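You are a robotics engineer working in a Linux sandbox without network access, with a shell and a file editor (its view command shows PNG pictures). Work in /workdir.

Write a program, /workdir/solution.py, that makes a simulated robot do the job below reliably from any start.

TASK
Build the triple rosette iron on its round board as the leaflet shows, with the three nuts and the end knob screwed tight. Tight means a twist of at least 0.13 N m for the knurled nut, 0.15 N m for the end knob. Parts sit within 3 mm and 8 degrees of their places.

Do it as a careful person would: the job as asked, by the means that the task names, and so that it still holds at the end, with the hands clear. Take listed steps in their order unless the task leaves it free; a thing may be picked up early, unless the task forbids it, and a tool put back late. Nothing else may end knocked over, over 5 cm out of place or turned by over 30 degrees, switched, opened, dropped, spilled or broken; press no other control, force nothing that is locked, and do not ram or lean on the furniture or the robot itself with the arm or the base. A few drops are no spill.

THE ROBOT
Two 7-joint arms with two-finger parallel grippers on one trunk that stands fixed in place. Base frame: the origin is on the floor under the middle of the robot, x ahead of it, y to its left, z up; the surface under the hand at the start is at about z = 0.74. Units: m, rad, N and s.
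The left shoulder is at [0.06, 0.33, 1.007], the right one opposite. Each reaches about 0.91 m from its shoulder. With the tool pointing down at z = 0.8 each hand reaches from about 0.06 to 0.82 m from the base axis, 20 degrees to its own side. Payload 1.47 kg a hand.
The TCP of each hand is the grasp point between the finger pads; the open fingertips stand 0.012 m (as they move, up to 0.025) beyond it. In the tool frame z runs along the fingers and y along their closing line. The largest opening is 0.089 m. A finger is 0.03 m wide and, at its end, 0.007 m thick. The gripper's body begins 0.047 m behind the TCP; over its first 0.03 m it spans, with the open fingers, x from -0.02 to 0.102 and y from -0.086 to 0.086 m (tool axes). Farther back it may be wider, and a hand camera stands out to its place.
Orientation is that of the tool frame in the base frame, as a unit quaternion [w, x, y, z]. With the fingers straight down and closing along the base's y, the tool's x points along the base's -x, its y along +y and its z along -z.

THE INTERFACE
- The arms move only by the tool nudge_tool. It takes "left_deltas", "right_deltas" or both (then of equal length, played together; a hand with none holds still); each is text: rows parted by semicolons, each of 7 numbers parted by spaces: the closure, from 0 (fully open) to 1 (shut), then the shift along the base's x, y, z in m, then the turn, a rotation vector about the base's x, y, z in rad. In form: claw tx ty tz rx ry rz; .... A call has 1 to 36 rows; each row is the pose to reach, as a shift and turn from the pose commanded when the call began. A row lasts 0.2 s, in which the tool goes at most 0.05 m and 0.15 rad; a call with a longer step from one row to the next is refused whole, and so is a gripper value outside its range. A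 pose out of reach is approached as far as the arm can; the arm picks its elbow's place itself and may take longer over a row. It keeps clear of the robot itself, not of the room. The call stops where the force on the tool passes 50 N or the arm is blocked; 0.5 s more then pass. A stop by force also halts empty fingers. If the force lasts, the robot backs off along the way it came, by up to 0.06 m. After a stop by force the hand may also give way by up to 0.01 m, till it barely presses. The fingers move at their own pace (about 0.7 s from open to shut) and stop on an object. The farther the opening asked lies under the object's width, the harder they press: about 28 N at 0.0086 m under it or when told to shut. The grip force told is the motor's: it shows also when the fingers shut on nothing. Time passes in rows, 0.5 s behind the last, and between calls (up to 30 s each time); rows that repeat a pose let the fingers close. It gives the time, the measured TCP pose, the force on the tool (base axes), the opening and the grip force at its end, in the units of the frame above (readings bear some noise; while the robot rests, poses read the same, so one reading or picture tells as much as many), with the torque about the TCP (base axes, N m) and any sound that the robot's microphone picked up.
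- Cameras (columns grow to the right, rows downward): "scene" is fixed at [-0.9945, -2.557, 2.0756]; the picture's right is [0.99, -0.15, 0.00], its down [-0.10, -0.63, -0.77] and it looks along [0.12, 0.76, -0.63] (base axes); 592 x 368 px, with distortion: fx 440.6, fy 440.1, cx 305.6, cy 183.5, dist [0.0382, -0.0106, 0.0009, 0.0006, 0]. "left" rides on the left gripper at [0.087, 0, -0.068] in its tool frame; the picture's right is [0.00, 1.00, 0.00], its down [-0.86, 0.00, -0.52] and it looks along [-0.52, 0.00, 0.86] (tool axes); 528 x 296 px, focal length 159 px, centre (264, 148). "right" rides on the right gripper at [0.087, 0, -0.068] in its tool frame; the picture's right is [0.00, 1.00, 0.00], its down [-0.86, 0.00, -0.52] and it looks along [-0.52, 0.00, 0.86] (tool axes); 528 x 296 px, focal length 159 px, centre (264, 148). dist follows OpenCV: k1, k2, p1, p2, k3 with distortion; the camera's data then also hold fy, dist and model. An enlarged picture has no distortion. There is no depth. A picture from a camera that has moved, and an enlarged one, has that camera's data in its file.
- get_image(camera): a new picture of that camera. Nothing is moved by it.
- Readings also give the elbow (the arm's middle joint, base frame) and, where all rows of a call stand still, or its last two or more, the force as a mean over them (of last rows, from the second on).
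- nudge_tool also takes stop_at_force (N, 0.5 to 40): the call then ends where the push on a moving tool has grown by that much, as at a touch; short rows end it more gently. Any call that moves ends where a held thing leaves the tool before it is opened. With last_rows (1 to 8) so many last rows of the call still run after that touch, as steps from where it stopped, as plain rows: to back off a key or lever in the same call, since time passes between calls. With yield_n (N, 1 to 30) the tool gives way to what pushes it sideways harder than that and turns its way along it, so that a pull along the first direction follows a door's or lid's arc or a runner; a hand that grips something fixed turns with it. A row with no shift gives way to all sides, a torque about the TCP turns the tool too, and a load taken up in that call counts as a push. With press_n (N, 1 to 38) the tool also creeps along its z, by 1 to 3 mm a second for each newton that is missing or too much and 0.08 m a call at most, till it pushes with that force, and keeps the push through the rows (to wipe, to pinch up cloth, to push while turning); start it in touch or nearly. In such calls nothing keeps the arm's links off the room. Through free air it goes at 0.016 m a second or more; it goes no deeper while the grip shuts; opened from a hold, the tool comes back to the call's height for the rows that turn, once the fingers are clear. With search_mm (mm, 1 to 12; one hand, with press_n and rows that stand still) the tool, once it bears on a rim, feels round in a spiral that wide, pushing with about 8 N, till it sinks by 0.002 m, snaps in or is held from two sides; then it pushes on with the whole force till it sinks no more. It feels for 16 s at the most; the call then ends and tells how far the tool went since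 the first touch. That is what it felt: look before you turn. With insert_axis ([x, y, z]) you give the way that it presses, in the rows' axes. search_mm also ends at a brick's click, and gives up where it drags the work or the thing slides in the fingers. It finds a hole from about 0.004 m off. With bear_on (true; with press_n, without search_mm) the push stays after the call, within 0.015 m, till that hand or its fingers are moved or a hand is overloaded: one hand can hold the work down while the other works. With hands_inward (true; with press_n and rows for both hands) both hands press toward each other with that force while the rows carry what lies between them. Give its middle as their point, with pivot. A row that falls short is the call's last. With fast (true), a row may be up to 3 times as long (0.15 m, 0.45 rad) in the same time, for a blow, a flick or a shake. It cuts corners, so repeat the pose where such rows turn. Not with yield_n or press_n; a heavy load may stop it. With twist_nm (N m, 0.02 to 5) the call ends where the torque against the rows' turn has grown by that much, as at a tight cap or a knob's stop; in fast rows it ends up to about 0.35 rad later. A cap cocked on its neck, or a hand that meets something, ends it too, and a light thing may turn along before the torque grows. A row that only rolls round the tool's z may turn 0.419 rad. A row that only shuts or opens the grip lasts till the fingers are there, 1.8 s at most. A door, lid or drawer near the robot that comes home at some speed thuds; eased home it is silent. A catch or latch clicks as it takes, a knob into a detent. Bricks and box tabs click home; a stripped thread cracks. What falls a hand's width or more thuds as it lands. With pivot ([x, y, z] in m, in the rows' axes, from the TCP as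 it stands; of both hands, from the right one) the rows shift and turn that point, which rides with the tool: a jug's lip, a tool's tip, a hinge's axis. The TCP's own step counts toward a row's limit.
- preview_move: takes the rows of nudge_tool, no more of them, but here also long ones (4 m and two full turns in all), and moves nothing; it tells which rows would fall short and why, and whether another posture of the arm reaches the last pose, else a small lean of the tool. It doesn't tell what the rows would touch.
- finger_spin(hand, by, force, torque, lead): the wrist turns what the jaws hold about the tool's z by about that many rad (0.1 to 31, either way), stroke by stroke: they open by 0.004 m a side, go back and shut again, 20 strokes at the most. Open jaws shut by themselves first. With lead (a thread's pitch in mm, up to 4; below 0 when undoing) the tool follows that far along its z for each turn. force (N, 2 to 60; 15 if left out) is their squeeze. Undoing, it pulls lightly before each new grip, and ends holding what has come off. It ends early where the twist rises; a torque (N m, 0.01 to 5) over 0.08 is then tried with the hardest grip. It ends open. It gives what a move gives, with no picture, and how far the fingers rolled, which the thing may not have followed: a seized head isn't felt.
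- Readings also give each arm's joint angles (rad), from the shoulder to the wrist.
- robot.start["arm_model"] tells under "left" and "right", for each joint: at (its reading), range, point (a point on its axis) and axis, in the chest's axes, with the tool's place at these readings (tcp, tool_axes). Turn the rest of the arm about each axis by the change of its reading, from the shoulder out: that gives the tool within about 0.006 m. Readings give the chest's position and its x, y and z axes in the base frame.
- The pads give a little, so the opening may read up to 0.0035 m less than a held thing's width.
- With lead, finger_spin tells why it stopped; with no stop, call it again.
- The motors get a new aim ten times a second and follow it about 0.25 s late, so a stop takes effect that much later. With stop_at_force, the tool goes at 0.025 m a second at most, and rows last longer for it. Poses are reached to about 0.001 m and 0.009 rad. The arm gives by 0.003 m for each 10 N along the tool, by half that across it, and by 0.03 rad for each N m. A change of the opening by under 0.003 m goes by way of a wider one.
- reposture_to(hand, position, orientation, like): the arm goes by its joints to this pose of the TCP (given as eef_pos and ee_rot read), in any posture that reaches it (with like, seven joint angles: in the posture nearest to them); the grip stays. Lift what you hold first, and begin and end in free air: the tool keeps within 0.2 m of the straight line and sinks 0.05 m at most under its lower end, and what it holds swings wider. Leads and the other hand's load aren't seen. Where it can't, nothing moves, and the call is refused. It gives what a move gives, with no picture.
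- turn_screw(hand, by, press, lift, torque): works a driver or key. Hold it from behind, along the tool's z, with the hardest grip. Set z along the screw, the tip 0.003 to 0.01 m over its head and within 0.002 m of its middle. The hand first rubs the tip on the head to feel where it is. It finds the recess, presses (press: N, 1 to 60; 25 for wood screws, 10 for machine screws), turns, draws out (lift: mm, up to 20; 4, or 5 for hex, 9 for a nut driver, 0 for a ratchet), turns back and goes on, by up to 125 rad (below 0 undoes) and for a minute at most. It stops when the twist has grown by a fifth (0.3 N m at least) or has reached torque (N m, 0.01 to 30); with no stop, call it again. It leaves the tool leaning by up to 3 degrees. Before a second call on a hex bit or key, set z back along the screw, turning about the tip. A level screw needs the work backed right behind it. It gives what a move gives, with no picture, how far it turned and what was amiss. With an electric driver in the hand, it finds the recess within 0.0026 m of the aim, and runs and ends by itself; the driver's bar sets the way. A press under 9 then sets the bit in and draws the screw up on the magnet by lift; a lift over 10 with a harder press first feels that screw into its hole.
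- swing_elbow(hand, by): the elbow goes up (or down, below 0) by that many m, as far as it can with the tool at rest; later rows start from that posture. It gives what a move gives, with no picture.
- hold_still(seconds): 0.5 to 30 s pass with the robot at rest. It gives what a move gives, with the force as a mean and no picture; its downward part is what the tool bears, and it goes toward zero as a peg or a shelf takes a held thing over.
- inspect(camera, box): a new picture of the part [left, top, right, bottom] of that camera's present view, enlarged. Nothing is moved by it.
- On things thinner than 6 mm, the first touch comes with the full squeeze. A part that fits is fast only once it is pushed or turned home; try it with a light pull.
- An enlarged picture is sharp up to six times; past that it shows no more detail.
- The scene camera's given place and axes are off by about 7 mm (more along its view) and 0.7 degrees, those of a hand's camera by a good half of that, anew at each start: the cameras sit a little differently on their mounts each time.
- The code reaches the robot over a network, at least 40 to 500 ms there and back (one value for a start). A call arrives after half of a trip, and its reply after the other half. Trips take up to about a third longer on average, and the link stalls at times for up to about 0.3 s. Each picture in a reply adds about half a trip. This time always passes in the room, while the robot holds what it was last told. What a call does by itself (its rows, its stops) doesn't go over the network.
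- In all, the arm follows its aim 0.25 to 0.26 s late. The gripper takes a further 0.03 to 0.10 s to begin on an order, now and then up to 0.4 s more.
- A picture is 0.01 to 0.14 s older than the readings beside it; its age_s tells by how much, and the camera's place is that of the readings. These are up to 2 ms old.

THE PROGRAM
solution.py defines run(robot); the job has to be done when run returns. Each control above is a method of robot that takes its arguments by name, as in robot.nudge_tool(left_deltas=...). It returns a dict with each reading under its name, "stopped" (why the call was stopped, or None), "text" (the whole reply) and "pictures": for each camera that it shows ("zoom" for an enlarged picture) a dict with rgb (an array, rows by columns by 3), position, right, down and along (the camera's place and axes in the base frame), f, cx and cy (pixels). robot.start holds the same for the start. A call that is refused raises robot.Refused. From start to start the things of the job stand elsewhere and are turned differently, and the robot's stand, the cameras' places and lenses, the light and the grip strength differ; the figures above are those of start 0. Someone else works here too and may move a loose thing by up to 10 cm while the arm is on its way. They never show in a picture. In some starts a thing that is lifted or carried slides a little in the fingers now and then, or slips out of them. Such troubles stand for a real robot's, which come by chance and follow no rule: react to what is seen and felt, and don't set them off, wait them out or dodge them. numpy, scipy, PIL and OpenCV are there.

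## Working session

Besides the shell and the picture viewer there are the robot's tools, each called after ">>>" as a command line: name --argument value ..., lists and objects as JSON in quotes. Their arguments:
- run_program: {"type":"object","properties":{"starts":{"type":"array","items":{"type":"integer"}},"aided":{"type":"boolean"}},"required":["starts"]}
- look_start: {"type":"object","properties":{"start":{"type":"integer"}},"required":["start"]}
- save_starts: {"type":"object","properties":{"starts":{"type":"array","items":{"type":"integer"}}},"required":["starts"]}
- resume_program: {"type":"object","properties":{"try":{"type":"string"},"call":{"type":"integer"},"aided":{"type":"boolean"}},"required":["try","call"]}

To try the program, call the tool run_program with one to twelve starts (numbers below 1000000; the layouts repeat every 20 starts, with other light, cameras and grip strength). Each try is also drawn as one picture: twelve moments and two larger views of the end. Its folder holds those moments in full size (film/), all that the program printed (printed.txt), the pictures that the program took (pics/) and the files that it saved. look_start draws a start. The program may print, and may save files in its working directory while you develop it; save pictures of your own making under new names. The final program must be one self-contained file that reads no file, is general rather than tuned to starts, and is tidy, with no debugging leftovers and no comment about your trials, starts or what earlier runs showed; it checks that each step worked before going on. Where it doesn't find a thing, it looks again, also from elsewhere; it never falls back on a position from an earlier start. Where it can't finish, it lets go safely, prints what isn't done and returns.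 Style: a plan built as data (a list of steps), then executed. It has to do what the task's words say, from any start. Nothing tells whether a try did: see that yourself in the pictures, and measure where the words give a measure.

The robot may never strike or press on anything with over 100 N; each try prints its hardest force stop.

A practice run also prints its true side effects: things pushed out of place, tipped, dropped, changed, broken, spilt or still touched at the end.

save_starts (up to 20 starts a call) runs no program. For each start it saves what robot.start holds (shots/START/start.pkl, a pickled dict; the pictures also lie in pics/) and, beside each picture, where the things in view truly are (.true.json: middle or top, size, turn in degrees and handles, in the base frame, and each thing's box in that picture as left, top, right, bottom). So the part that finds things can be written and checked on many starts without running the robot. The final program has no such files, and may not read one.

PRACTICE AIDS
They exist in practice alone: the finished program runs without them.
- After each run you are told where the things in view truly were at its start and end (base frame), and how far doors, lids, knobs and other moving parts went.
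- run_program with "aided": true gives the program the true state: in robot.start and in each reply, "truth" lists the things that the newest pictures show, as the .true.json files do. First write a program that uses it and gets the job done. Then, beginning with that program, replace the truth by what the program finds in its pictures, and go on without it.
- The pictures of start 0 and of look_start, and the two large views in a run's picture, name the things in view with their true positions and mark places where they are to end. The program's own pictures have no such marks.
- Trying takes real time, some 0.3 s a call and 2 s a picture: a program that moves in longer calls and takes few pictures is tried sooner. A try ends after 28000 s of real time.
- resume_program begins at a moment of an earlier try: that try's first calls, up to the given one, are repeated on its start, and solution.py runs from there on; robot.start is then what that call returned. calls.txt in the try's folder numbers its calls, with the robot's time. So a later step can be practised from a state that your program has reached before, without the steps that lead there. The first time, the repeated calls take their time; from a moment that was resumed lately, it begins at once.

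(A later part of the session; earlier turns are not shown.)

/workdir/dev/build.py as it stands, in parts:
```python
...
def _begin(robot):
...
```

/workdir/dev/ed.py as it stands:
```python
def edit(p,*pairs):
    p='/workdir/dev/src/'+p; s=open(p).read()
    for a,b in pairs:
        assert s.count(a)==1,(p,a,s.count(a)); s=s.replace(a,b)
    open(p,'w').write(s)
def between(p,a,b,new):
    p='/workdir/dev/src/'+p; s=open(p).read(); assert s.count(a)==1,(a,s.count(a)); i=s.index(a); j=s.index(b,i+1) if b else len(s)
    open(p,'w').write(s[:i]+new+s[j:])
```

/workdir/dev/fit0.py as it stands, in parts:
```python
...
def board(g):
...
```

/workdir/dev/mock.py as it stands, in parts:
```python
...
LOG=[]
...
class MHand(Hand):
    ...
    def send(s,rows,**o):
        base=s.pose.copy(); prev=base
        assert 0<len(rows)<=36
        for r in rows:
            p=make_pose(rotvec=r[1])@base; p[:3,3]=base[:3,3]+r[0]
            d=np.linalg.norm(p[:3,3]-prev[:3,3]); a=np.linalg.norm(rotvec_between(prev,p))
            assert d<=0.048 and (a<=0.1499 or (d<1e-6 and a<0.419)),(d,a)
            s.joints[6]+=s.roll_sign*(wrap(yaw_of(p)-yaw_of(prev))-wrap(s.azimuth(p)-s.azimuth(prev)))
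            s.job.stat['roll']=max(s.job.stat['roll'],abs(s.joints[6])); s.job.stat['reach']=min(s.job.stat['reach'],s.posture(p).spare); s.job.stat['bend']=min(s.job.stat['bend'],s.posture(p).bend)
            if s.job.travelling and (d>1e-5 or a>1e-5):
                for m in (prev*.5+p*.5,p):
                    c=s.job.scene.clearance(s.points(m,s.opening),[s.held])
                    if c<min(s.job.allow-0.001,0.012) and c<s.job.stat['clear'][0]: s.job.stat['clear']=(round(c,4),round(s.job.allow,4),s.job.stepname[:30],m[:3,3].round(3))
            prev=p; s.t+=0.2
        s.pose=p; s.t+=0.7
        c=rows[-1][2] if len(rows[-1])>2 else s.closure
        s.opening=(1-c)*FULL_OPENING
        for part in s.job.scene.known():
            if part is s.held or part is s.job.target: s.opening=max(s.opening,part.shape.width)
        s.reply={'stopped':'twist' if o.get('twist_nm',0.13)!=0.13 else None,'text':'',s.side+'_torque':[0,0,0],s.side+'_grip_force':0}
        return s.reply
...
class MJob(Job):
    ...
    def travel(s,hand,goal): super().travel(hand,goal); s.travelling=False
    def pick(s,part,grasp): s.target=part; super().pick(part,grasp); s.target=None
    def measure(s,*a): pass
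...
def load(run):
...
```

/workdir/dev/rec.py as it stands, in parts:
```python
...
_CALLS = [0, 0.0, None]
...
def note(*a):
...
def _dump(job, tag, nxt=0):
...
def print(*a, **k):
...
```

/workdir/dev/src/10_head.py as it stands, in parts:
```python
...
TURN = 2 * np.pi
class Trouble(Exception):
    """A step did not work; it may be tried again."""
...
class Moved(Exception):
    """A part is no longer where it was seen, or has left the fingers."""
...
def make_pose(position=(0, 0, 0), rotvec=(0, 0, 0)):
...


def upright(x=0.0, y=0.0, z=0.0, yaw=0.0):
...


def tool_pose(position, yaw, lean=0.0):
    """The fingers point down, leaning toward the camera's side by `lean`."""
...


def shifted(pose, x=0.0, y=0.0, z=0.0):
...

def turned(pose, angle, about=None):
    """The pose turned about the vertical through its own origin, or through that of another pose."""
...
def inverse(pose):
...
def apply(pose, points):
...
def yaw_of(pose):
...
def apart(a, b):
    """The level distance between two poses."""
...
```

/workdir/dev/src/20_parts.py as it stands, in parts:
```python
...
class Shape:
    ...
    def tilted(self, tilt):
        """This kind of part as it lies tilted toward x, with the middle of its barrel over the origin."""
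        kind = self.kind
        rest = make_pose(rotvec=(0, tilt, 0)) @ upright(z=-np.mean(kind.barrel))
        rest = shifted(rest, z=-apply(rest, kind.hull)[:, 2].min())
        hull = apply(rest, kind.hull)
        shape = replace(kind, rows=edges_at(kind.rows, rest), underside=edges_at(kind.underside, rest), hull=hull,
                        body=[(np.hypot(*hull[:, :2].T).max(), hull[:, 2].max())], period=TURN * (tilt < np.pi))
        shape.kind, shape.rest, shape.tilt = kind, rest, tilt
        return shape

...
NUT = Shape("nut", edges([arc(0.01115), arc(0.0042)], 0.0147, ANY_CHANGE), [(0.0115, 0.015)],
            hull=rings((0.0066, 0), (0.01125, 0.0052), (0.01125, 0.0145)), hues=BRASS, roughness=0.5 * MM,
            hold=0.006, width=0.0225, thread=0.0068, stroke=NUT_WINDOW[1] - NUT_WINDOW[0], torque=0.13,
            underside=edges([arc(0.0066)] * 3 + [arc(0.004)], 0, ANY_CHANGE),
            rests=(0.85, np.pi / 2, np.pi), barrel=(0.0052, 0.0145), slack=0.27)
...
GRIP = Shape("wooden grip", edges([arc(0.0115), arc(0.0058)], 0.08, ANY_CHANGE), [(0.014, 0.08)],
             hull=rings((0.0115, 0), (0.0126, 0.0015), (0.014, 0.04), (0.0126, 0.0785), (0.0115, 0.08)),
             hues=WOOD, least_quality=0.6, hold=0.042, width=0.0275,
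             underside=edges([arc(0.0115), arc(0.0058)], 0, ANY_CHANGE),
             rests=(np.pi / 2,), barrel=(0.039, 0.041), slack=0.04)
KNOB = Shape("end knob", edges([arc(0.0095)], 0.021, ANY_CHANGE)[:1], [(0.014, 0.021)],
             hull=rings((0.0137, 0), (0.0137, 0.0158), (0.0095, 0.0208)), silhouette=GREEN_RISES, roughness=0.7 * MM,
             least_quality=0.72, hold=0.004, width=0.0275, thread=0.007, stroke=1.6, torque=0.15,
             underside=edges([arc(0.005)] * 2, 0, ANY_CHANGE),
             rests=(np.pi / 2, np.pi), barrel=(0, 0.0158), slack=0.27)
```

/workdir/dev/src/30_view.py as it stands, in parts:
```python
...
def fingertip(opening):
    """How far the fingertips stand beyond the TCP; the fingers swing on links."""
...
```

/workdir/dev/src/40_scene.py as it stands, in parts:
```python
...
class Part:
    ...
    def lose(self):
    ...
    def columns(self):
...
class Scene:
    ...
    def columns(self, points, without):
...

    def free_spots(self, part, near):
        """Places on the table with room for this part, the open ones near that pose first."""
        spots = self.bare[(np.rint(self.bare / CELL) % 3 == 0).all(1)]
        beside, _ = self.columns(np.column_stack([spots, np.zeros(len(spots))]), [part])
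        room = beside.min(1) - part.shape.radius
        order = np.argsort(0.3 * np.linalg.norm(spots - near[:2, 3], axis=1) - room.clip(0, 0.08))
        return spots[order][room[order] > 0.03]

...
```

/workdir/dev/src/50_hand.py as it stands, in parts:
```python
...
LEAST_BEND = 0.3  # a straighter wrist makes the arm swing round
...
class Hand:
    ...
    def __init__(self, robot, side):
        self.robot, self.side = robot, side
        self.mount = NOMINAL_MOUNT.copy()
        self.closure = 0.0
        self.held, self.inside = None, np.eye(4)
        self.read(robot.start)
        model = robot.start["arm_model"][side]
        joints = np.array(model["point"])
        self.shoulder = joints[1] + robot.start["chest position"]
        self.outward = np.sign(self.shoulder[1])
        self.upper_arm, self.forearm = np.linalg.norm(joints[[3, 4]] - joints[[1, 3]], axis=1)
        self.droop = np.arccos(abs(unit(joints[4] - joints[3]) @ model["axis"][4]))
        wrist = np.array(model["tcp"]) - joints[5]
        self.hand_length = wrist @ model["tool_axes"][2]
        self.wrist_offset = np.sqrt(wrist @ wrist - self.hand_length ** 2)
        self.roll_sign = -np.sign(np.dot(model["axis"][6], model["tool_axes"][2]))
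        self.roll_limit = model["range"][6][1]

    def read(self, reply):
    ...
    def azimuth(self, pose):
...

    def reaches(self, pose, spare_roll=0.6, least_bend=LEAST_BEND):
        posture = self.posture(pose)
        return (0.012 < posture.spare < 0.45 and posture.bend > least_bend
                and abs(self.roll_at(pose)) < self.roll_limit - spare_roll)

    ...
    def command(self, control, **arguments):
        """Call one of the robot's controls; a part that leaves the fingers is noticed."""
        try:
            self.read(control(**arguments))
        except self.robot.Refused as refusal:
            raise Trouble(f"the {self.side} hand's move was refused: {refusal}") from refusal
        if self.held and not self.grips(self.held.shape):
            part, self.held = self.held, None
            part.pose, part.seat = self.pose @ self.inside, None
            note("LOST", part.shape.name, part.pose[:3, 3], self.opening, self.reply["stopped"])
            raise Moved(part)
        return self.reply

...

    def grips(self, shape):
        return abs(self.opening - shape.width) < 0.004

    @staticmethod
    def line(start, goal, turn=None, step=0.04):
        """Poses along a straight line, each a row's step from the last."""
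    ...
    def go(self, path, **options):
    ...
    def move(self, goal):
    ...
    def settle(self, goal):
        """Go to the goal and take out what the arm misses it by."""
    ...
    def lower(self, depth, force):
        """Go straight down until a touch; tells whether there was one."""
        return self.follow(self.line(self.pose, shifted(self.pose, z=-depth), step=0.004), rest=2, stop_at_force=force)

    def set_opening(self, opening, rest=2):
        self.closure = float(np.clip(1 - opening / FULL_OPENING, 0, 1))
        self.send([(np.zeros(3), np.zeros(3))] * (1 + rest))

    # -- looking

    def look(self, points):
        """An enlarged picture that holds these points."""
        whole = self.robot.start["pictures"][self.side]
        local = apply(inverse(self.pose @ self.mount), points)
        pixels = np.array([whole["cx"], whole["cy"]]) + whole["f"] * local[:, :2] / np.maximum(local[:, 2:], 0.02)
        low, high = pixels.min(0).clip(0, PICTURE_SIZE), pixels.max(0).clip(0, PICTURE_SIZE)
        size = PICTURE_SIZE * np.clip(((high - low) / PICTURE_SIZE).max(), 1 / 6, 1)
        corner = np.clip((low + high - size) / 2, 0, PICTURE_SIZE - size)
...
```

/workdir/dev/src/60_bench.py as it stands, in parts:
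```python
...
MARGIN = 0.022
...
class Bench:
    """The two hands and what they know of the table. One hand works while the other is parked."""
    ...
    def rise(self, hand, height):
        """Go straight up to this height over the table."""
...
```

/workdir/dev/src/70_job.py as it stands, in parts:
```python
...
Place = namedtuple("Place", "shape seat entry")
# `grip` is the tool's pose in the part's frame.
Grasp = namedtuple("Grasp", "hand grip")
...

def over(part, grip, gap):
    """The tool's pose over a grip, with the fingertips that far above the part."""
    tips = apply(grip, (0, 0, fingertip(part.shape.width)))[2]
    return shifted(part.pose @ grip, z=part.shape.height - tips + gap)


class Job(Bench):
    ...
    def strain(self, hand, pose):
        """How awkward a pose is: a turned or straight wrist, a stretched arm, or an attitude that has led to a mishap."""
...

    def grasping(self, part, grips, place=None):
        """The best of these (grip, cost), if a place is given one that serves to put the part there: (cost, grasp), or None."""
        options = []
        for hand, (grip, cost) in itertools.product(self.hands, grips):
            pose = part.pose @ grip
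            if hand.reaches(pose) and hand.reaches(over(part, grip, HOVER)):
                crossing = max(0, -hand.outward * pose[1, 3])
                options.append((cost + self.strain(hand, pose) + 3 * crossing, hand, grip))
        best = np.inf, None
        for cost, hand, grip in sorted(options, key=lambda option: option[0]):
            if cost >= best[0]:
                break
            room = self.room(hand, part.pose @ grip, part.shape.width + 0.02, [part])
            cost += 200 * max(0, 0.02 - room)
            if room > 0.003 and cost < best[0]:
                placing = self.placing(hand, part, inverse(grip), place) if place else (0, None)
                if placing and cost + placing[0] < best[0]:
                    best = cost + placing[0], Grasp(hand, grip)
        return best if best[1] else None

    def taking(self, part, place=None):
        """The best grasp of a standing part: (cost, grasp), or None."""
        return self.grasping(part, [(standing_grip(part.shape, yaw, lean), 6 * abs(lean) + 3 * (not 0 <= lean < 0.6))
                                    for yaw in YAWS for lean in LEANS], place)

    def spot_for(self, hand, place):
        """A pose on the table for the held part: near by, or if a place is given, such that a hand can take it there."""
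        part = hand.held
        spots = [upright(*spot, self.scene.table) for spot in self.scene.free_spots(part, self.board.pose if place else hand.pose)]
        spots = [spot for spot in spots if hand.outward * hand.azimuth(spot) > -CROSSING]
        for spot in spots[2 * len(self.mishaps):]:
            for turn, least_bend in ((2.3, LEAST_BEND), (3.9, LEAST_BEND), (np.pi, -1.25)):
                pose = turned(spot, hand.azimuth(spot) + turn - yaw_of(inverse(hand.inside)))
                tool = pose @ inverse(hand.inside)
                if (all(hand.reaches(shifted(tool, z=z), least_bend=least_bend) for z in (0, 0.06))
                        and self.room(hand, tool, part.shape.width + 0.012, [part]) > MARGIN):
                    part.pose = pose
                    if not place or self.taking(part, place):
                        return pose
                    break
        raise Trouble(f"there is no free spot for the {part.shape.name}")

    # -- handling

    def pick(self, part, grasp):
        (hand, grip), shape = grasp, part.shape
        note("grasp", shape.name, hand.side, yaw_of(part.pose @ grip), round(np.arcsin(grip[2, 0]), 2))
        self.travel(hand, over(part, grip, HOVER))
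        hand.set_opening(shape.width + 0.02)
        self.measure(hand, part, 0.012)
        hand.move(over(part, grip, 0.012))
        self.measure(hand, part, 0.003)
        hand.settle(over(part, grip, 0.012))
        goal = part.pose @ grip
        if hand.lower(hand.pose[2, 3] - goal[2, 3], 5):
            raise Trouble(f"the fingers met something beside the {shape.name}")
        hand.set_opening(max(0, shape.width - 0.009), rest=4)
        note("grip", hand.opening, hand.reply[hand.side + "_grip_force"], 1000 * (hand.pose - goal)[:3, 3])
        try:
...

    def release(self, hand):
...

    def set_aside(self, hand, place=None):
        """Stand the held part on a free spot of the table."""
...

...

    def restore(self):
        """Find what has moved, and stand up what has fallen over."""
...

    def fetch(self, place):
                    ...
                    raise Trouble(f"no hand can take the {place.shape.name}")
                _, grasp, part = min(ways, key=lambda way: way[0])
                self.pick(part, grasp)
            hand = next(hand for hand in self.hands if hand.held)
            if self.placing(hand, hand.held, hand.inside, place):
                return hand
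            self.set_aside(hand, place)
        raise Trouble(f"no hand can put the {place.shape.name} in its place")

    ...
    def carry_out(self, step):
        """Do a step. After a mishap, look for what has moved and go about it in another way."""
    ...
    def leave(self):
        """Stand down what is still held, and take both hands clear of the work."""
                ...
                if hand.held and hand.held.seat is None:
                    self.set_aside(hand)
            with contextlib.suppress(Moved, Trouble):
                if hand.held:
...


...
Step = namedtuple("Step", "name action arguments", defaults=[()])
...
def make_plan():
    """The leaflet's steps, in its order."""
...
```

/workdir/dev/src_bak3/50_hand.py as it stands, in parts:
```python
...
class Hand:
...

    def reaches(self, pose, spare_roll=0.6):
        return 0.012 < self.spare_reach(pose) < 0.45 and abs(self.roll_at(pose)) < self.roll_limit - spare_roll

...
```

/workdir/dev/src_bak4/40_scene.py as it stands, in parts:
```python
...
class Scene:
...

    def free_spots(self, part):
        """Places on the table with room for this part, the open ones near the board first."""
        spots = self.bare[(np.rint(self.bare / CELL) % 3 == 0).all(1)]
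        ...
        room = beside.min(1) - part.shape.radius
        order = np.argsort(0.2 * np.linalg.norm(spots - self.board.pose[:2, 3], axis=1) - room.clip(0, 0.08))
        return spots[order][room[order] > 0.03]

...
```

```bash
cd /workdir/dev; pkill -f mock.py; python - <<'E'
from ed import *
between('70_job.py','# `grip` is the tool','def over(','''# `grip` is the tool's pose in the part's frame, `sweep` the poses through which it tips the part from there.
Grasp = namedtuple("Grasp", "hand grip sweep")
YAWS = np.arange(24) * TURN / 24
LEANS = (0.0, 0.3, 0.55, -0.3, -0.5, 0.85)
LEAN_RANGE = (-0.55, 1.1)  # beyond it the gripper's body meets the table
CROSSING = 0.85  # how far an arm turns toward the other side to set a part down
HOVER = 0.04
PAD = 0.015  # half a finger's width
ATTEMPTS = 9


def standing_grip(shape, yaw, lean):
    """The grip of a part from above; leaning, the fingertips take a low one near their lower corner."""
    aside = 0.01 * lean * (shape.hold < 0.01)
    height = max(shape.hold + 0.006 * abs(np.tan(lean)), 0.0035 + (PAD - abs(aside)) * abs(np.sin(lean)))
    return tool_pose((0, 0, height), yaw, lean) @ upright(aside, 0, -fingertip(shape.width))


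def carrying_grips(shape, off_centre):
    """Grips that keep a part as it stands or lies, as (cost, grip); off its centre, they can take it from close to things."""
    for yaw in (0, np.pi) if shape.tilt and shape.period else YAWS:
        for lean in LEANS:
            yield 6 * abs(lean) + 3 * (not 0 <= lean < 0.6), standing_grip(shape, yaw, lean)
        for aside in (-0.009, 0.009) * off_centre:
            yield 4, standing_grip(shape, yaw, 0) @ upright(aside)


def tipping_grips(shape, tilt):
    """Grips from which the hand's lean tips a fallen part to that tilt, as (cost, grip, *sweep)."""
    stages = [shape.tilted(stage) for stage in np.linspace(shape.tilt, tilt, 5)]
    before, after = (apply(stages[end].rest, (0, 0, np.mean(shape.barrel)))[2] for end in (0, -1))
    aside = np.linspace(-0.008, 0.008, 17)
    for yaw, change in ((0, tilt - shape.tilt), (np.pi, shape.tilt - tilt)):
        for lean in np.linspace(LEAN_RANGE[0] - min(change, 0), LEAN_RANGE[1] - max(change, 0), 5):
            depths = [(height - PAD * abs(np.sin(angle)) + aside * np.sin(angle)) / np.cos(angle)
                      for height, angle in ((before - 0.002, lean), (after + 0.002, lean + change))]
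            depth = np.minimum(*depths).clip(max=0.01) - 0.01 * np.abs(aside)
            grip = tool_pose((0, 0, before), yaw, lean) @ upright(aside[depth.argmax()], 0, depth.max() - fingertip(shape.width))
            bite = depth.max() + np.ptp(shape.barrel) / 2 * abs(grip[:3, 2] @ shape.rest[:3, 2])
            for turn in ([0] if shape.period else YAWS) if bite > 0.003 else []:
                yield (500 * max(0, 0.006 - bite) + 2 * abs(lean) + 4 * tilt,
                       *(upright(yaw=turn) @ stage.rest @ inverse(shape.rest) @ grip for stage in stages))


''')
between('70_job.py','    def grasping(','    # -- handling','''    def grasping(self, part, grips, place=None):
        """The best of these grips, if a place is given one that serves to put the part there: (cost, grasp), or None."""
        options = []
        for hand, (cost, grip, *sweep) in itertools.product(self.hands, grips):
            poses = [part.pose @ pose for pose in (grip, *sweep)]
            if all(hand.reaches(pose) for pose in poses + [over(part, grip, HOVER)]):
                cost += max(self.strain(hand, pose) for pose in poses) + 3 * max(0, -hand.outward * part.pose[1, 3])
                options.append((cost, Grasp(hand, grip, sweep), poses))
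        best = np.inf, None
        for cost, grasp, poses in sorted(options, key=lambda option: option[0]):
            if cost >= best[0]:
                break
            room = min(self.room(grasp.hand, pose, part.shape.width + 0.02, [part]) for pose in poses[::2])
            cost += 200 * max(0, 0.02 - room)
            if room > 0.003 and cost < best[0]:
                placing = self.placing(grasp.hand, part, inverse(grasp.grip), place) if place else (0, None)
                if placing and cost + placing[0] < best[0]:
                    best = cost + placing[0], grasp
        return best if best[1] else None

    def taking(self, part, place=None):
        """The best grasp that carries a part: (cost, grasp), or None."""
        return self.grasping(part, carrying_grips(part.shape, off_centre=not place), place)

    def tipping(self, part):
        """The best grasp that tips a fallen part toward upright where it lies: (cost, grasp), or None."""
        shape = part.shape
        tilts = [rest + shape.slack for rest in (0, *shape.rests) if 0 < shape.tilt - rest < 1.6]
        return self.grasping(part, [grip for tilt in tilts for grip in tipping_grips(shape, tilt)])

    def spot_for(self, hand, serves):
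        """A free pose on the table for the held part, at which `serves(part)` holds."""
        part = hand.held
        spots = [upright(*spot, self.scene.table) for spot in self.scene.free_spots(part)]
        spots = [spot for spot in spots if hand.outward * hand.azimuth(spot) > -CROSSING]
        for spot in spots[2 * len(self.mishaps):][:100]:
            for turn in (2.3, 3.9, 1.6, 4.7, np.pi):
                part.pose = turned(spot, hand.azimuth(spot) + turn - yaw_of(inverse(hand.inside)))
                tool = part.pose @ inverse(hand.inside)
                if (all(hand.reaches(shifted(tool, z=z)) for z in (0, 0.06))
                        and self.room(hand, tool, part.shape.width + 0.012, [part]) > MARGIN):
                    if serves(part):
                        return part.pose
                    if not part.shape.tilt:
                        break
        raise Trouble(f"there is no free spot for the {part.shape.name}")

''')
edit('70_job.py',("        (hand, grip), shape = grasp, part.shape","        hand, grip, shape = grasp.hand, grasp.grip, part.shape"),
 ("            self.set_aside(hand, place)\n","            self.set_aside(hand, lambda part: self.taking(part, place))\n"),
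 ("                    self.set_aside(hand)\n","                    self.set_aside(hand, lambda part: True)\n"))
between('70_job.py','    def set_aside(','    def restore(','''    def set_aside(self, hand, serves):
        """Put the held part down on a free spot of the table."""
        part, pose = hand.held, self.spot_for(hand, serves)
        note("set aside", part.shape.name, pose[:3, 3])
        self.travel(hand, shifted(pose @ inverse(hand.inside), z=0.025))
        hand.lower(0.03, 4)
        if (hand.pose @ hand.inside - pose)[2, 3] > 0.009:
            raise Trouble(f"the {part.shape.name} does not reach the table")
        self.release(hand)

    def tip_up(self, part):
        """Tip a fallen part toward upright; where there is no room for that, first move it to where there is."""
        if not any(hand.held for hand in self.hands):
            way = self.tipping(part) or self.taking(part)
            if not way:
                raise Trouble(f"no hand can take the fallen {part.shape.name}")
            hand, grip, sweep = way[1]
            self.pick(part, way[1])
            if sweep:
                note("tip", round(np.arcsin(sweep[-1][2, 0]), 2))
                corners = [hand.pose] + [shifted(hand.pose @ inverse(grip) @ pose, z=0.008) for pose in (grip, *sweep)]
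                with contextlib.suppress(Trouble):
                    hand.go([pose for start, end in zip(corners, corners[1:]) for pose in hand.line(start, end)])
                hand.lower(0.012, 4)
                self.release(hand)
        for hand in self.hands:
            if hand.held:
                self.set_aside(hand, self.tipping)
        part.lose()

''')
edit('40_scene.py',('''    def free_spots(self, part, near):
        """Places on the table with room for this part, the open ones near that pose first."""''','''    def free_spots(self, part):
        """Places on the table with room for this part, the open ones near the board first."""'''),
("np.argsort(0.3 * np.linalg.norm(spots - near[:2, 3], axis=1) - room.clip(0, 0.08))","np.argsort(0.2 * np.linalg.norm(spots - self.board.pose[:2, 3], axis=1) - room.clip(0, 0.08))"))
edit('20_parts.py',("period=TURN * (tilt < np.pi))","period=TURN * (tilt < np.pi), hold=0.003)"))
edit('50_hand.py',("def reaches(self, pose, spare_roll=0.6, least_bend=LEAST_BEND):","def reaches(self, pose, spare_roll=0.6):"),("posture.bend > least_bend","posture.bend > LEAST_BEND"))
E
cat > w2.py <<'E'
"""kinematic test of standing fallen parts up"""
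from mock import *
runs=sorted(glob.glob('../runs/02[23]_*'))
def fit_upto(job,n):
    used=[]
    for step in make_plan()[2:2+n]:
        pl=step.arguments[0]; part=[p for p in job.scene.parts if p.shape is pl.shape and p.seat is None][0]
        part.seat=pl.seat; part.pose=job.board.pose@pl.seat
def find_again(s,part):
    k=part.shape.kind; h=s.last
    if h.sweep:
        R=h.sweep[-1]@inverse(h.grip); M=s.origin@R@part.shape.rest; z=M[:3,2]; t=np.arccos(z[2])
        rest=max(r for r in (0,*k.rests) if r<t)
        part.shape=k.tilted(rest) if rest else k; part.pose=upright(*part.last_place,np.arctan2(z[1],z[0])); s.seq+='T%.1f '%rest
    else: part.pose=s.spot; s.seq+='M '
    for hand in s.hands: s.rise(hand,0.22)
MJob.find_again=find_again
pk=MJob.pick
def pick(s,part,g): s.last=g; s.origin=part.pose.copy(); pk(s,part,g); s.seq+=g.hand.side[0]
MJob.pick=pick
sf=MJob.spot_for
def spot_for(s,*a): s.spot=sf(s,*a); return s.spot
MJob.spot_for=spot_for
seed=int(sys.argv[1]); res=[]
for i in range(20):
  for rep in range(int(sys.argv[2])):
    rng=np.random.default_rng(seed*1000+i*20+rep); job=load(runs[i]); sc=job.scene; job.seq=''; job.stepname=''; LOG.clear(); t=time.time()
    kind=rng.choice([NUT,NUT,NUT,NUT,KNOB,GRIP]); n={NUT:4+rng.integers(3),GRIP:8,KNOB:9}[kind]; fit_upto(job,n)
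    part=[p for p in sc.parts if p.shape is kind and p.seat is None][0]
    tilt=rng.choice((0,)*(kind is NUT)+kind.rests); part.shape=kind.tilted(tilt) if tilt else kind; p0=part.pose[:2,3].copy()
    while True:
        xy=p0+(job.board.pose[:2,3]-p0)*rng.uniform(0,0.7)+rng.normal(0,0.06,2)
        part.pose=upright(*xy,sc.table,rng.uniform(0,7))
        room=sc.columns(part.pose[None,:3,3],[part])[0].min(initial=1)-part.shape.radius
        if room>0 and cdist(xy[None],sc.bare).min()<0.04: break
    for hand in job.hands: job.rise(hand,0.3)
    job.mishaps=[]; r='ok'
    try:
        job.restore()
        if not (job.taking(part,make_plan()[2+n].arguments[0]) or job.taking(part)): r='FAIL not takeable'
    except (GaveUp,Trouble) as e: r='FAIL '+str(e)
    res.append(r=='ok')
    if r!='ok' or len(sys.argv)>3 or time.time()-t>15: print(i,rep,kind.name,round(tilt,2),xy,'room %.3f'%room,'dboard %.3f'%apart(part.pose,job.board.pose),job.seq,r,'cpu %.0f'%(time.time()-t),flush=True)
print(np.mean(res),len(res))
E
(timeout 550 python w2.py 1 3 > a0.txt 2>&1 &); timeout 550 python w2.py 0 2 v; cat a0.txt
```

```text
0 0 wooden grip 1.57 [ 0.384 -0.017] room 0.958 dboard 0.226 rM rT0.0  ok cpu 2
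0 1 nut 3.14 [0.417 0.033] room 0.989 dboard 0.193 lM rT1.6 rT0.0  ok cpu 3
1 0 wooden grip 1.57 [ 0.495 -0.283] room 0.022 dboard 0.227 rM lM lT0.0  ok cpu 3
1 1 nut 0.85 [ 0.43  -0.158] room 0.988 dboard 0.185 rT0.0  ok cpu 1
2 0 nut 0.0 [ 0.318 -0.029] room 0.989 dboard 0.223  ok cpu 0
2 1 nut 3.14 [ 0.423 -0.117] room 0.042 dboard 0.153 lT1.6 lT0.8 lT0.0  ok cpu 1
3 0 nut 0.85 [ 0.526 -0.319] room 0.988 dboard 0.212 rM lT0.0  ok cpu 1
3 1 nut 3.14 [0.448 0.105] room 0.989 dboard 0.202 rT1.6 rT0.0  ok cpu 1
4 0 wooden grip 1.57 [ 0.36  -0.107] room 0.958 dboard 0.225 rM lT0.0  ok cpu 3
4 1 nut 0.0 [0.386 0.163] room 0.989 dboard 0.169  ok cpu 0
5 0 end knob 1.57 [ 0.47  -0.316] room 0.984 dboard 0.196 rM lT0.0  ok cpu 3
5 1 nut 1.57 [ 0.591 -0.249] room 0.029 dboard 0.196 rT0.8 rM rT0.0  ok cpu 1
6 0 nut 0.0 [0.428 0.109] room 0.989 dboard 0.191  ok cpu 0
6 1 nut 0.85 [0.447 0.088] room 0.988 dboard 0.166 rT0.0  ok cpu 1
7 0 nut 1.57 [ 0.526 -0.178] room 0.017 dboard 0.129  FAIL no hand can take the fallen nut cpu 0
7 1 nut 3.14 [ 0.271 -0.119] room 0.989 dboard 0.191 lM rT1.6 rT0.0  ok cpu 2
8 0 nut 0.85 [0.651 0.081] room 0.988 dboard 0.191 rT0.0  ok cpu 1
8 1 wooden grip 1.57 [ 0.653 -0.261] room 0.958 dboard 0.224 rM lT0.0  ok cpu 2
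9 0 nut 1.57 [0.699 0.121] room 0.028 dboard 0.193 rM lT0.8 lT0.0  ok cpu 2
9 1 end knob 3.14 [ 0.468 -0.091] room 0.054 dboard 0.168 lT1.6 lT0.0  ok cpu 5
10 0 nut 0.0 [ 0.439 -0.161] room 0.036 dboard 0.205  ok cpu 0
10 1 nut 0.0 [0.544 0.183] room 0.989 dboard 0.226  ok cpu 1
11 0 end knob 3.14 [ 0.593 -0.415] room 0.043 dboard 0.193 rM rT1.6 rT0.0  ok cpu 8
11 1 nut 0.85 [ 0.431 -0.38 ] room 0.988 dboard 0.193 rM rT0.0  ok cpu 1
12 0 wooden grip 1.57 [ 0.539 -0.223] room 0.958 dboard 0.222 rM lT0.0  ok cpu 2
12 1 nut 0.0 [ 0.411 -0.009] room 0.015 dboard 0.127  ok cpu 0
13 0 wooden grip 1.57 [ 0.43  -0.308] room 0.018 dboard 0.221 rM lM rT0.0  ok cpu 3
13 1 nut 1.57 [ 0.344 -0.23 ] room 0.016 dboard 0.234  FAIL no hand can take the fallen nut cpu 0
14 0 nut 0.85 [0.379 0.105] room 0.082 dboard 0.194 rT0.0  ok cpu 1
14 1 nut 3.14 [ 0.548 -0.177] room 0.037 dboard 0.200 rM rT1.6 rT0.0  ok cpu 3
15 0 nut 3.14 [ 0.349 -0.135] room 0.015 dboard 0.192 rM lM rT1.6 rT0.0  ok cpu 4
15 1 nut 0.0 [0.365 0.063] room 0.069 dboard 0.180  ok cpu 0
16 0 nut 0.85 [ 0.374 -0.298] room 0.026 dboard 0.191 rM lT0.0  ok cpu 1
16 1 nut 0.0 [ 0.273 -0.164] room 0.989 dboard 0.224  ok cpu 0
17 0 nut 0.0 [ 0.429 -0.02 ] room 0.017 dboard 0.128  ok cpu 0
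17 1 wooden grip 1.57 [ 0.398 -0.25 ] room 0.958 dboard 0.229 lT0.0  ok cpu 1
18 0 wooden grip 1.57 [ 0.523 -0.259] room 0.958 dboard 0.228 rM rT0.0  ok cpu 3
18 1 end knob 3.14 [ 0.553 -0.311] room 0.986 dboard 0.264 rT1.6 rT0.0  ok cpu 4
19 0 nut 1.57 [ 0.544 -0.151] room 0.009 dboard 0.121  FAIL no hand can take the fallen nut cpu 0
19 1 end knob 3.14 [ 0.662 -0.372] room 0.986 dboard 0.325 rT1.6 rT0.0  ok cpu 3
0.925 40
6 0 nut 0.85 [0.432 0.031] room 0.013 dboard 0.173  FAIL no hand can take the fallen nut cpu 0
9 2 nut 1.57 [ 0.67 -0.24] room 0.018 dboard 0.276  FAIL no hand can take the fallen nut cpu 0
```

```bash
cd /workdir/dev; python - <<'E'
from ed import *
edit('70_job.py',('''# `grip` is the tool's pose in the part's frame, `sweep` the poses through which it tips the part from there.
Grasp = namedtuple("Grasp", "hand grip sweep")''','''# `pose` is the tool's in the part's frame, `sweep` the poses through which it tips the part from there.
Grip = namedtuple("Grip", "cost width pose sweep", defaults=[()])
Way = namedtuple("Way", "cost hand grip")'''))
between('70_job.py','def carrying_grips(','def tipping_grips(','''def carrying_grips(shape, off_centre):
    """Grips that keep a part as it stands or lies; off its centre, they can take it from close to other things."""
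    lying = shape.tilt and shape.period
    sides = [(shape.width, upright(yaw=yaw)) for yaw in ((0, np.pi) if lying else YAWS)]
    if shape.tilt == np.pi / 2 and shape.kind.height < 0.03:
        middle = shape.kind.height / 2 - np.mean(shape.barrel)
        sides += [(shape.kind.height, upright(middle, yaw=yaw)) for yaw in (-np.pi / 2, np.pi / 2)]
    for width, side in sides:
        for lean in LEANS:
            yield Grip(6 * abs(lean) + 3 * (not 0 <= lean < 0.6), width, side @ standing_grip(shape, 0, lean))
        for aside in (-0.009, 0.009) * off_centre:
            yield Grip(4, width, side @ standing_grip(shape, 0, 0) @ upright(aside))


''')
edit('70_job.py',('to that tilt, as (cost, grip, *sweep)."""','to that tilt."""'),
('''                yield (500 * max(0, 0.006 - bite) + 2 * abs(lean) + 4 * tilt,
                       *(upright(yaw=turn) @ stage.rest @ inverse(shape.rest) @ grip for stage in stages))
''','''                poses = [upright(yaw=turn) @ stage.rest @ inverse(shape.rest) @ grip for stage in stages]
                yield Grip(500 * max(0, 0.006 - bite) + 2 * abs(lean) + 4 * tilt, shape.width, poses[0], poses[1:])
'''),
('''    tips = apply(grip, (0, 0, fingertip(part.shape.width)))[2]
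    return shifted(part.pose @ grip, z''','''    tips = apply(grip.pose, (0, 0, fingertip(grip.width)))[2]
    return shifted(part.pose @ grip.pose, z'''))
between('70_job.py','    def grasping(','    def spot_for(','''    def best_way(self, part, grips, place=None):
        """The best hand and grip, if a place is given one that serves to put the part there; None if there is none."""
        options = []
        for hand, grip in itertools.product(self.hands, grips):
            poses = [part.pose @ pose for pose in (grip.pose, *grip.sweep)]
            if all(hand.reaches(pose) for pose in poses + [over(part, grip, HOVER)]):
                crossing = max(0, -hand.outward * part.pose[1, 3])
                options.append((grip.cost + max(self.strain(hand, pose) for pose in poses) + 3 * crossing, hand, grip, poses))
        best = Way(np.inf, None, None)
        for cost, hand, grip, poses in sorted(options, key=lambda option: option[0]):
            if cost >= best.cost:
                break
            room = min(self.room(hand, pose, grip.width + 0.02, [part]) for pose in poses[::2])
            cost += 200 * max(0, 0.02 - room)
            if room > 0.003 and cost < best.cost:
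                placing = self.placing(hand, part, inverse(grip.pose), place) if place else (0, None)
                if placing and cost + placing[0] < best.cost:
                    best = Way(cost + placing[0], hand, grip)
        return best if best.hand else None

    def taking(self, part, place=None):
        """The best way to take a part and carry it."""
        return self.best_way(part, carrying_grips(part.shape, off_centre=not place), place)

    def tipping(self, part):
        """The best way to tip a fallen part toward upright where it lies."""
        shape = part.shape
        tilts = [rest + shape.slack for rest in (0, *shape.rests) if 0 < shape.tilt - rest < 1.6]
        return self.best_way(part, [grip for tilt in tilts for grip in tipping_grips(shape, tilt)])

''')
between('70_job.py','    def pick(','    def set_aside(','''    def pick(self, part, hand, grip):
        note("grasp", part.shape.name, hand.side, yaw_of(part.pose @ grip.pose), round(np.arcsin(grip.pose[2, 0]), 2), grip.width)
        self.travel(hand, over(part, grip, HOVER))
        hand.set_opening(grip.width + 0.02)
        self.measure(hand, part, 0.012)
        hand.move(over(part, grip, 0.012))
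        self.measure(hand, part, 0.003)
        hand.settle(over(part, grip, 0.012))
        goal = part.pose @ grip.pose
        if hand.lower(hand.pose[2, 3] - goal[2, 3], 5):
            raise Trouble(f"the fingers met something beside the {part.shape.name}")
        hand.set_opening(max(0, grip.width - 0.009), rest=4)
        note("grip", hand.opening, hand.reply[hand.side + "_grip_force"], 1000 * (hand.pose - goal)[:3, 3])
        hand.width = grip.width
        try:
            if not hand.grips():
                raise Moved(part)
            self.measure(hand, part, 0.003)
        except (Moved, Trouble):
            hand.set_opening(grip.width + 0.02)
            raise
        hand.held, hand.inside = part, inverse(hand.pose) @ part.pose

''')
edit('70_job.py',("self.room(hand, tool, part.shape.width + 0.012, [part])","self.room(hand, tool, hand.width + 0.012, [part])"),
("""            hand, grip, sweep = way[1]
            self.pick(part, way[1])
            if sweep:
                note("tip", round(np.arcsin(sweep[-1][2, 0]), 2))
                corners = [hand.pose] + [shifted(hand.pose @ inverse(grip) @ pose, z=0.008) for pose in (grip, *sweep)]
""","""            _, hand, grip = way
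            self.pick(part, hand, grip)
            if grip.sweep:
                note("tip", round(np.arcsin(grip.sweep[-1][2, 0]), 2))
                lifted = shifted(hand.pose @ inverse(grip.pose), z=0.008)
                corners = [hand.pose] + [lifted @ pose for pose in (grip.pose, *grip.sweep)]
"""),
("""                _, grasp, part = min(ways, key=lambda way: way[0])
                self.pick(part, grasp)
""","""                _, hand, grip, part = min(ways, key=lambda way: way[0])
                self.pick(part, hand, grip)
"""))
s=open('src/70_job.py').read().replace('self.release(hand)','hand.release()'); open('src/70_job.py','w').write(s)
edit('50_hand.py',("        self.held, self.inside = None, np.eye(4)\n","        self.held, self.inside, self.width = None, np.eye(4), 0.0\n"),
("not self.grips(self.held.shape)","not self.grips()"),
("""    def grips(self, shape):
        return abs(self.opening - shape.width) < 0.004
""","""    def grips(self):
        return abs(self.opening - self.width) < 0.004
"""),
("    # -- looking\n","""    def release(self):
        self.held = None
        self.set_opening(self.width + 0.012, rest=3)

    # -- looking
"""))
s=open('mock.py').read()
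s=s.replace("def pick(s,part,grasp): s.target=part; super().pick(part,grasp); s.target=None","def pick(s,part,hand,grip): s.target=part; s.w=grip.width; super().pick(part,hand,grip); s.target=None")
s=s.replace("s.opening=max(s.opening,part.shape.width)","s.opening=max(s.opening,s.job.w)")
open('mock.py','w').write(s)
s=open('w2.py').read()
s=s.replace("inverse(h.grip)","inverse(h.pose)").replace("def pick(s,part,g): s.last=g; s.origin=part.pose.copy(); pk(s,part,g); s.seq+=g.hand.side[0]","def pick(s,part,hand,g): s.last=g; s.origin=part.pose.copy(); pk(s,part,hand,g); s.seq+=hand.side[0]+'F'*(g.width!=part.shape.width)")
s=s.replace("        if room>0 and cdist(xy[None],sc.bare).min()<0.04: break","""        if room>0 and cdist(xy[None],sc.bare).min()<0.04:
            if tilt==np.pi/2 and rng.random()<0.6:
                q=part.pose
                for _ in range(100):
                    n_=q@upright(0,0.002)
                    if sc.columns(apply(n_,part.shape.hull),[part])[0].min(initial=1)<0 or cdist(n_[None,:2,3],sc.bare).min()>0.04: break
                    q=n_
                part.pose=q; xy=q[:2,3]; room=sc.columns(q[None,:3,3],[part])[0].min(initial=1)-part.shape.radius
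            break""")
open('w2.py','w').write(s)
E
(timeout 550 python w2.py 1 6 > a0.txt 2>&1 &); timeout 550 python w2.py 0 6; sleep 10; cat a0.txt
```

```text
3 5 nut 1.57 [ 0.55  -0.122] room 0.001 dboard 0.113  FAIL no hand can take the fallen nut cpu 0
5 2 nut 1.57 [0.585 0.005] room -0.000 dboard 0.112  FAIL no hand can take the fallen nut cpu 0
6 2 wooden grip 1.57 [ 0.495 -0.027] room -0.014 dboard 0.127  FAIL no hand can take the fallen wooden grip cpu 0
7 0 nut 1.57 [ 0.653 -0.309] room -0.001 dboard 0.310  FAIL no hand can take the fallen nut cpu 0
7 2 nut 1.57 [ 0.316 -0.066] room 0.000 dboard 0.139  FAIL no hand can take the fallen nut cpu 0
7 4 nut 0.85 [ 0.334 -0.07 ] room 0.008 dboard 0.120  FAIL no hand can take the fallen nut cpu 0
7 5 nut 0.0 [ 0.338 -0.099] room 0.008 dboard 0.120  FAIL not takeable cpu 1
8 1 wooden grip 1.57 [ 0.771 -0.199] room -0.029 dboard 0.194  FAIL no hand can take the fallen wooden grip cpu 0
9 0 nut 1.57 [0.722 0.084] room 0.000 dboard 0.145  FAIL no hand can take the fallen nut cpu 0
9 3 wooden grip 1.57 [ 0.668 -0.084] room -0.009 dboard 0.132  FAIL no hand can take the fallen wooden grip cpu 0
11 2 nut 0.85 [ 0.326 -0.178] room 0.005 dboard 0.231  FAIL no hand can take the fallen nut cpu 0
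14 5 end knob 1.57 [ 0.416 -0.069] room -0.001 dboard 0.115  FAIL no hand can take the fallen end knob cpu 0
15 5 nut 1.57 [ 0.389 -0.169] room -0.000 dboard 0.112  FAIL no hand can take the fallen nut cpu 0
19 4 nut 0.85 [ 0.481 -0.023] room 0.022 dboard 0.134  FAIL no hand can take the fallen nut cpu 0
0.8833333333333333 120
0 4 end knob 1.57 [ 0.491 -0.056] room -0.000 dboard 0.116  FAIL no hand can take the fallen end knob cpu 0
1 3 nut 1.57 [ 0.47  -0.354] room 0.001 dboard 0.233  FAIL no hand can take the fallen nut cpu 0
3 5 wooden grip 1.57 [ 0.686 -0.422] room -0.016 dboard 0.407  FAIL no hand can take the fallen wooden grip cpu 0
5 5 wooden grip 1.57 [ 0.49  -0.161] room -0.027 dboard 0.114  FAIL no hand can take the fallen wooden grip cpu 0
6 0 nut 0.85 [0.432 0.031] room 0.013 dboard 0.173  FAIL no hand can take the fallen nut cpu 0
7 0 wooden grip 1.57 [ 0.51  -0.563] room -0.009 dboard 0.495  FAIL no hand can take the fallen wooden grip cpu 0
9 2 nut 1.57 [ 0.67 -0.24] room 0.018 dboard 0.276  FAIL no hand can take the fallen nut cpu 0
9 4 nut 0.85 [0.582 0.139] room 0.003 dboard 0.116  FAIL no hand can take the fallen nut cpu 0
10 1 wooden grip 1.57 [ 0.589 -0.403] room -0.006 dboard 0.368  FAIL no hand can take the fallen wooden grip cpu 0
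12 3 nut 1.57 [0.412 0.014] room 0.001 dboard 0.113  FAIL no hand can take the fallen nut cpu 0
14 1 nut 1.57 [ 0.406 -0.049] room 0.007 dboard 0.119  FAIL no hand can take the fallen nut cpu 0
14 2 nut 0.85 [0.411 0.023] room 0.009 dboard 0.122  FAIL no hand can take the fallen nut cpu 0
16 3 nut 0.85 [ 0.427 -0.22 ] room 0.003 dboard 0.115  FAIL no hand can take the fallen nut cpu 0
19 3 nut 0.85 [ 0.497 -0.048] room 0.003 dboard 0.115  FAIL no hand can take the fallen nut cpu 0
0.8833333333333333 120
```

```bash
cd /workdir/dev; cat > m4.py <<'E'

def _tilt(part, hand):
    name = {'nut': 'knurl', 'end knob': 'end k'}.get(part.shape.name, part.shape.name[:5])
    ts = [t for t in _CALLS[2] if t['name'][:5] == name and np.hypot(*(t['centre'][:2] - part.pose[:2, 3])) < 0.03]
    return [(t['tilt'], t['centre']) for t in ts]
_find = Bench.find_again
def _found(self, part):
    _find(self, part)
    note('CHECK', part.shape.name, round(np.degrees(part.shape.tilt)), _tilt(part, None))
Bench.find_again = _found
def _drop(job, part, rng):
    _, hand, grip = job.taking(part)
    job.pick(part, hand, grip)
    hand.move(shifted(hand.pose, z=rng.choice([0.04, 0.06])) @ make_pose(rotvec=(0, rng.uniform(0.2, 0.6), 0)))
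    hand.release(); part.lose()
def run(robot):
    robot, job = _begin(robot)
    for step in make_plan()[:6]: job.carry_out(step)
    _dump(job, 'cal', 6)
    P = list(job.scene.parts); rng = np.random.default_rng(int(abs(job.board.pose[0, 3]) * 1e6))
    for k in (7, 6, 5, 10, 9, 7, 6, 10, 8):
        part = P[k]
        if part not in job.scene.parts: continue
        note('CASE', part.shape.name)
        try:
            job.mishaps = []
            _drop(job, part, rng)
        except Moved as e: note('TROUBLE knock', e); e.part.lose()
        except (Trouble, TypeError) as e:
            note('TROUBLE knock', e)
            for h in job.hands:
                if h.held: note('ABORT'); job.leave(); part.lose()
        try: job.carry_out(Step('restore', lambda job: None))
        except GaveUp as e:
            note('GAVEUP', e); job.leave(); job.scene.parts.remove(part)
            if part.pose is not None: job.scene.clutter = np.vstack([job.scene.clutter, part.columns()])
    job.leave()
E
python build.py m4.py; nohup sh -c 'for s in 0 1; do python mock.py $((s*3)) $((s+4)) 0 1 2 3 4 5 6 7 8 9 10 11 12 13 14 15 16 17 18 19; done' > p0.txt 2>&1 &
```

```text
(no output)
```

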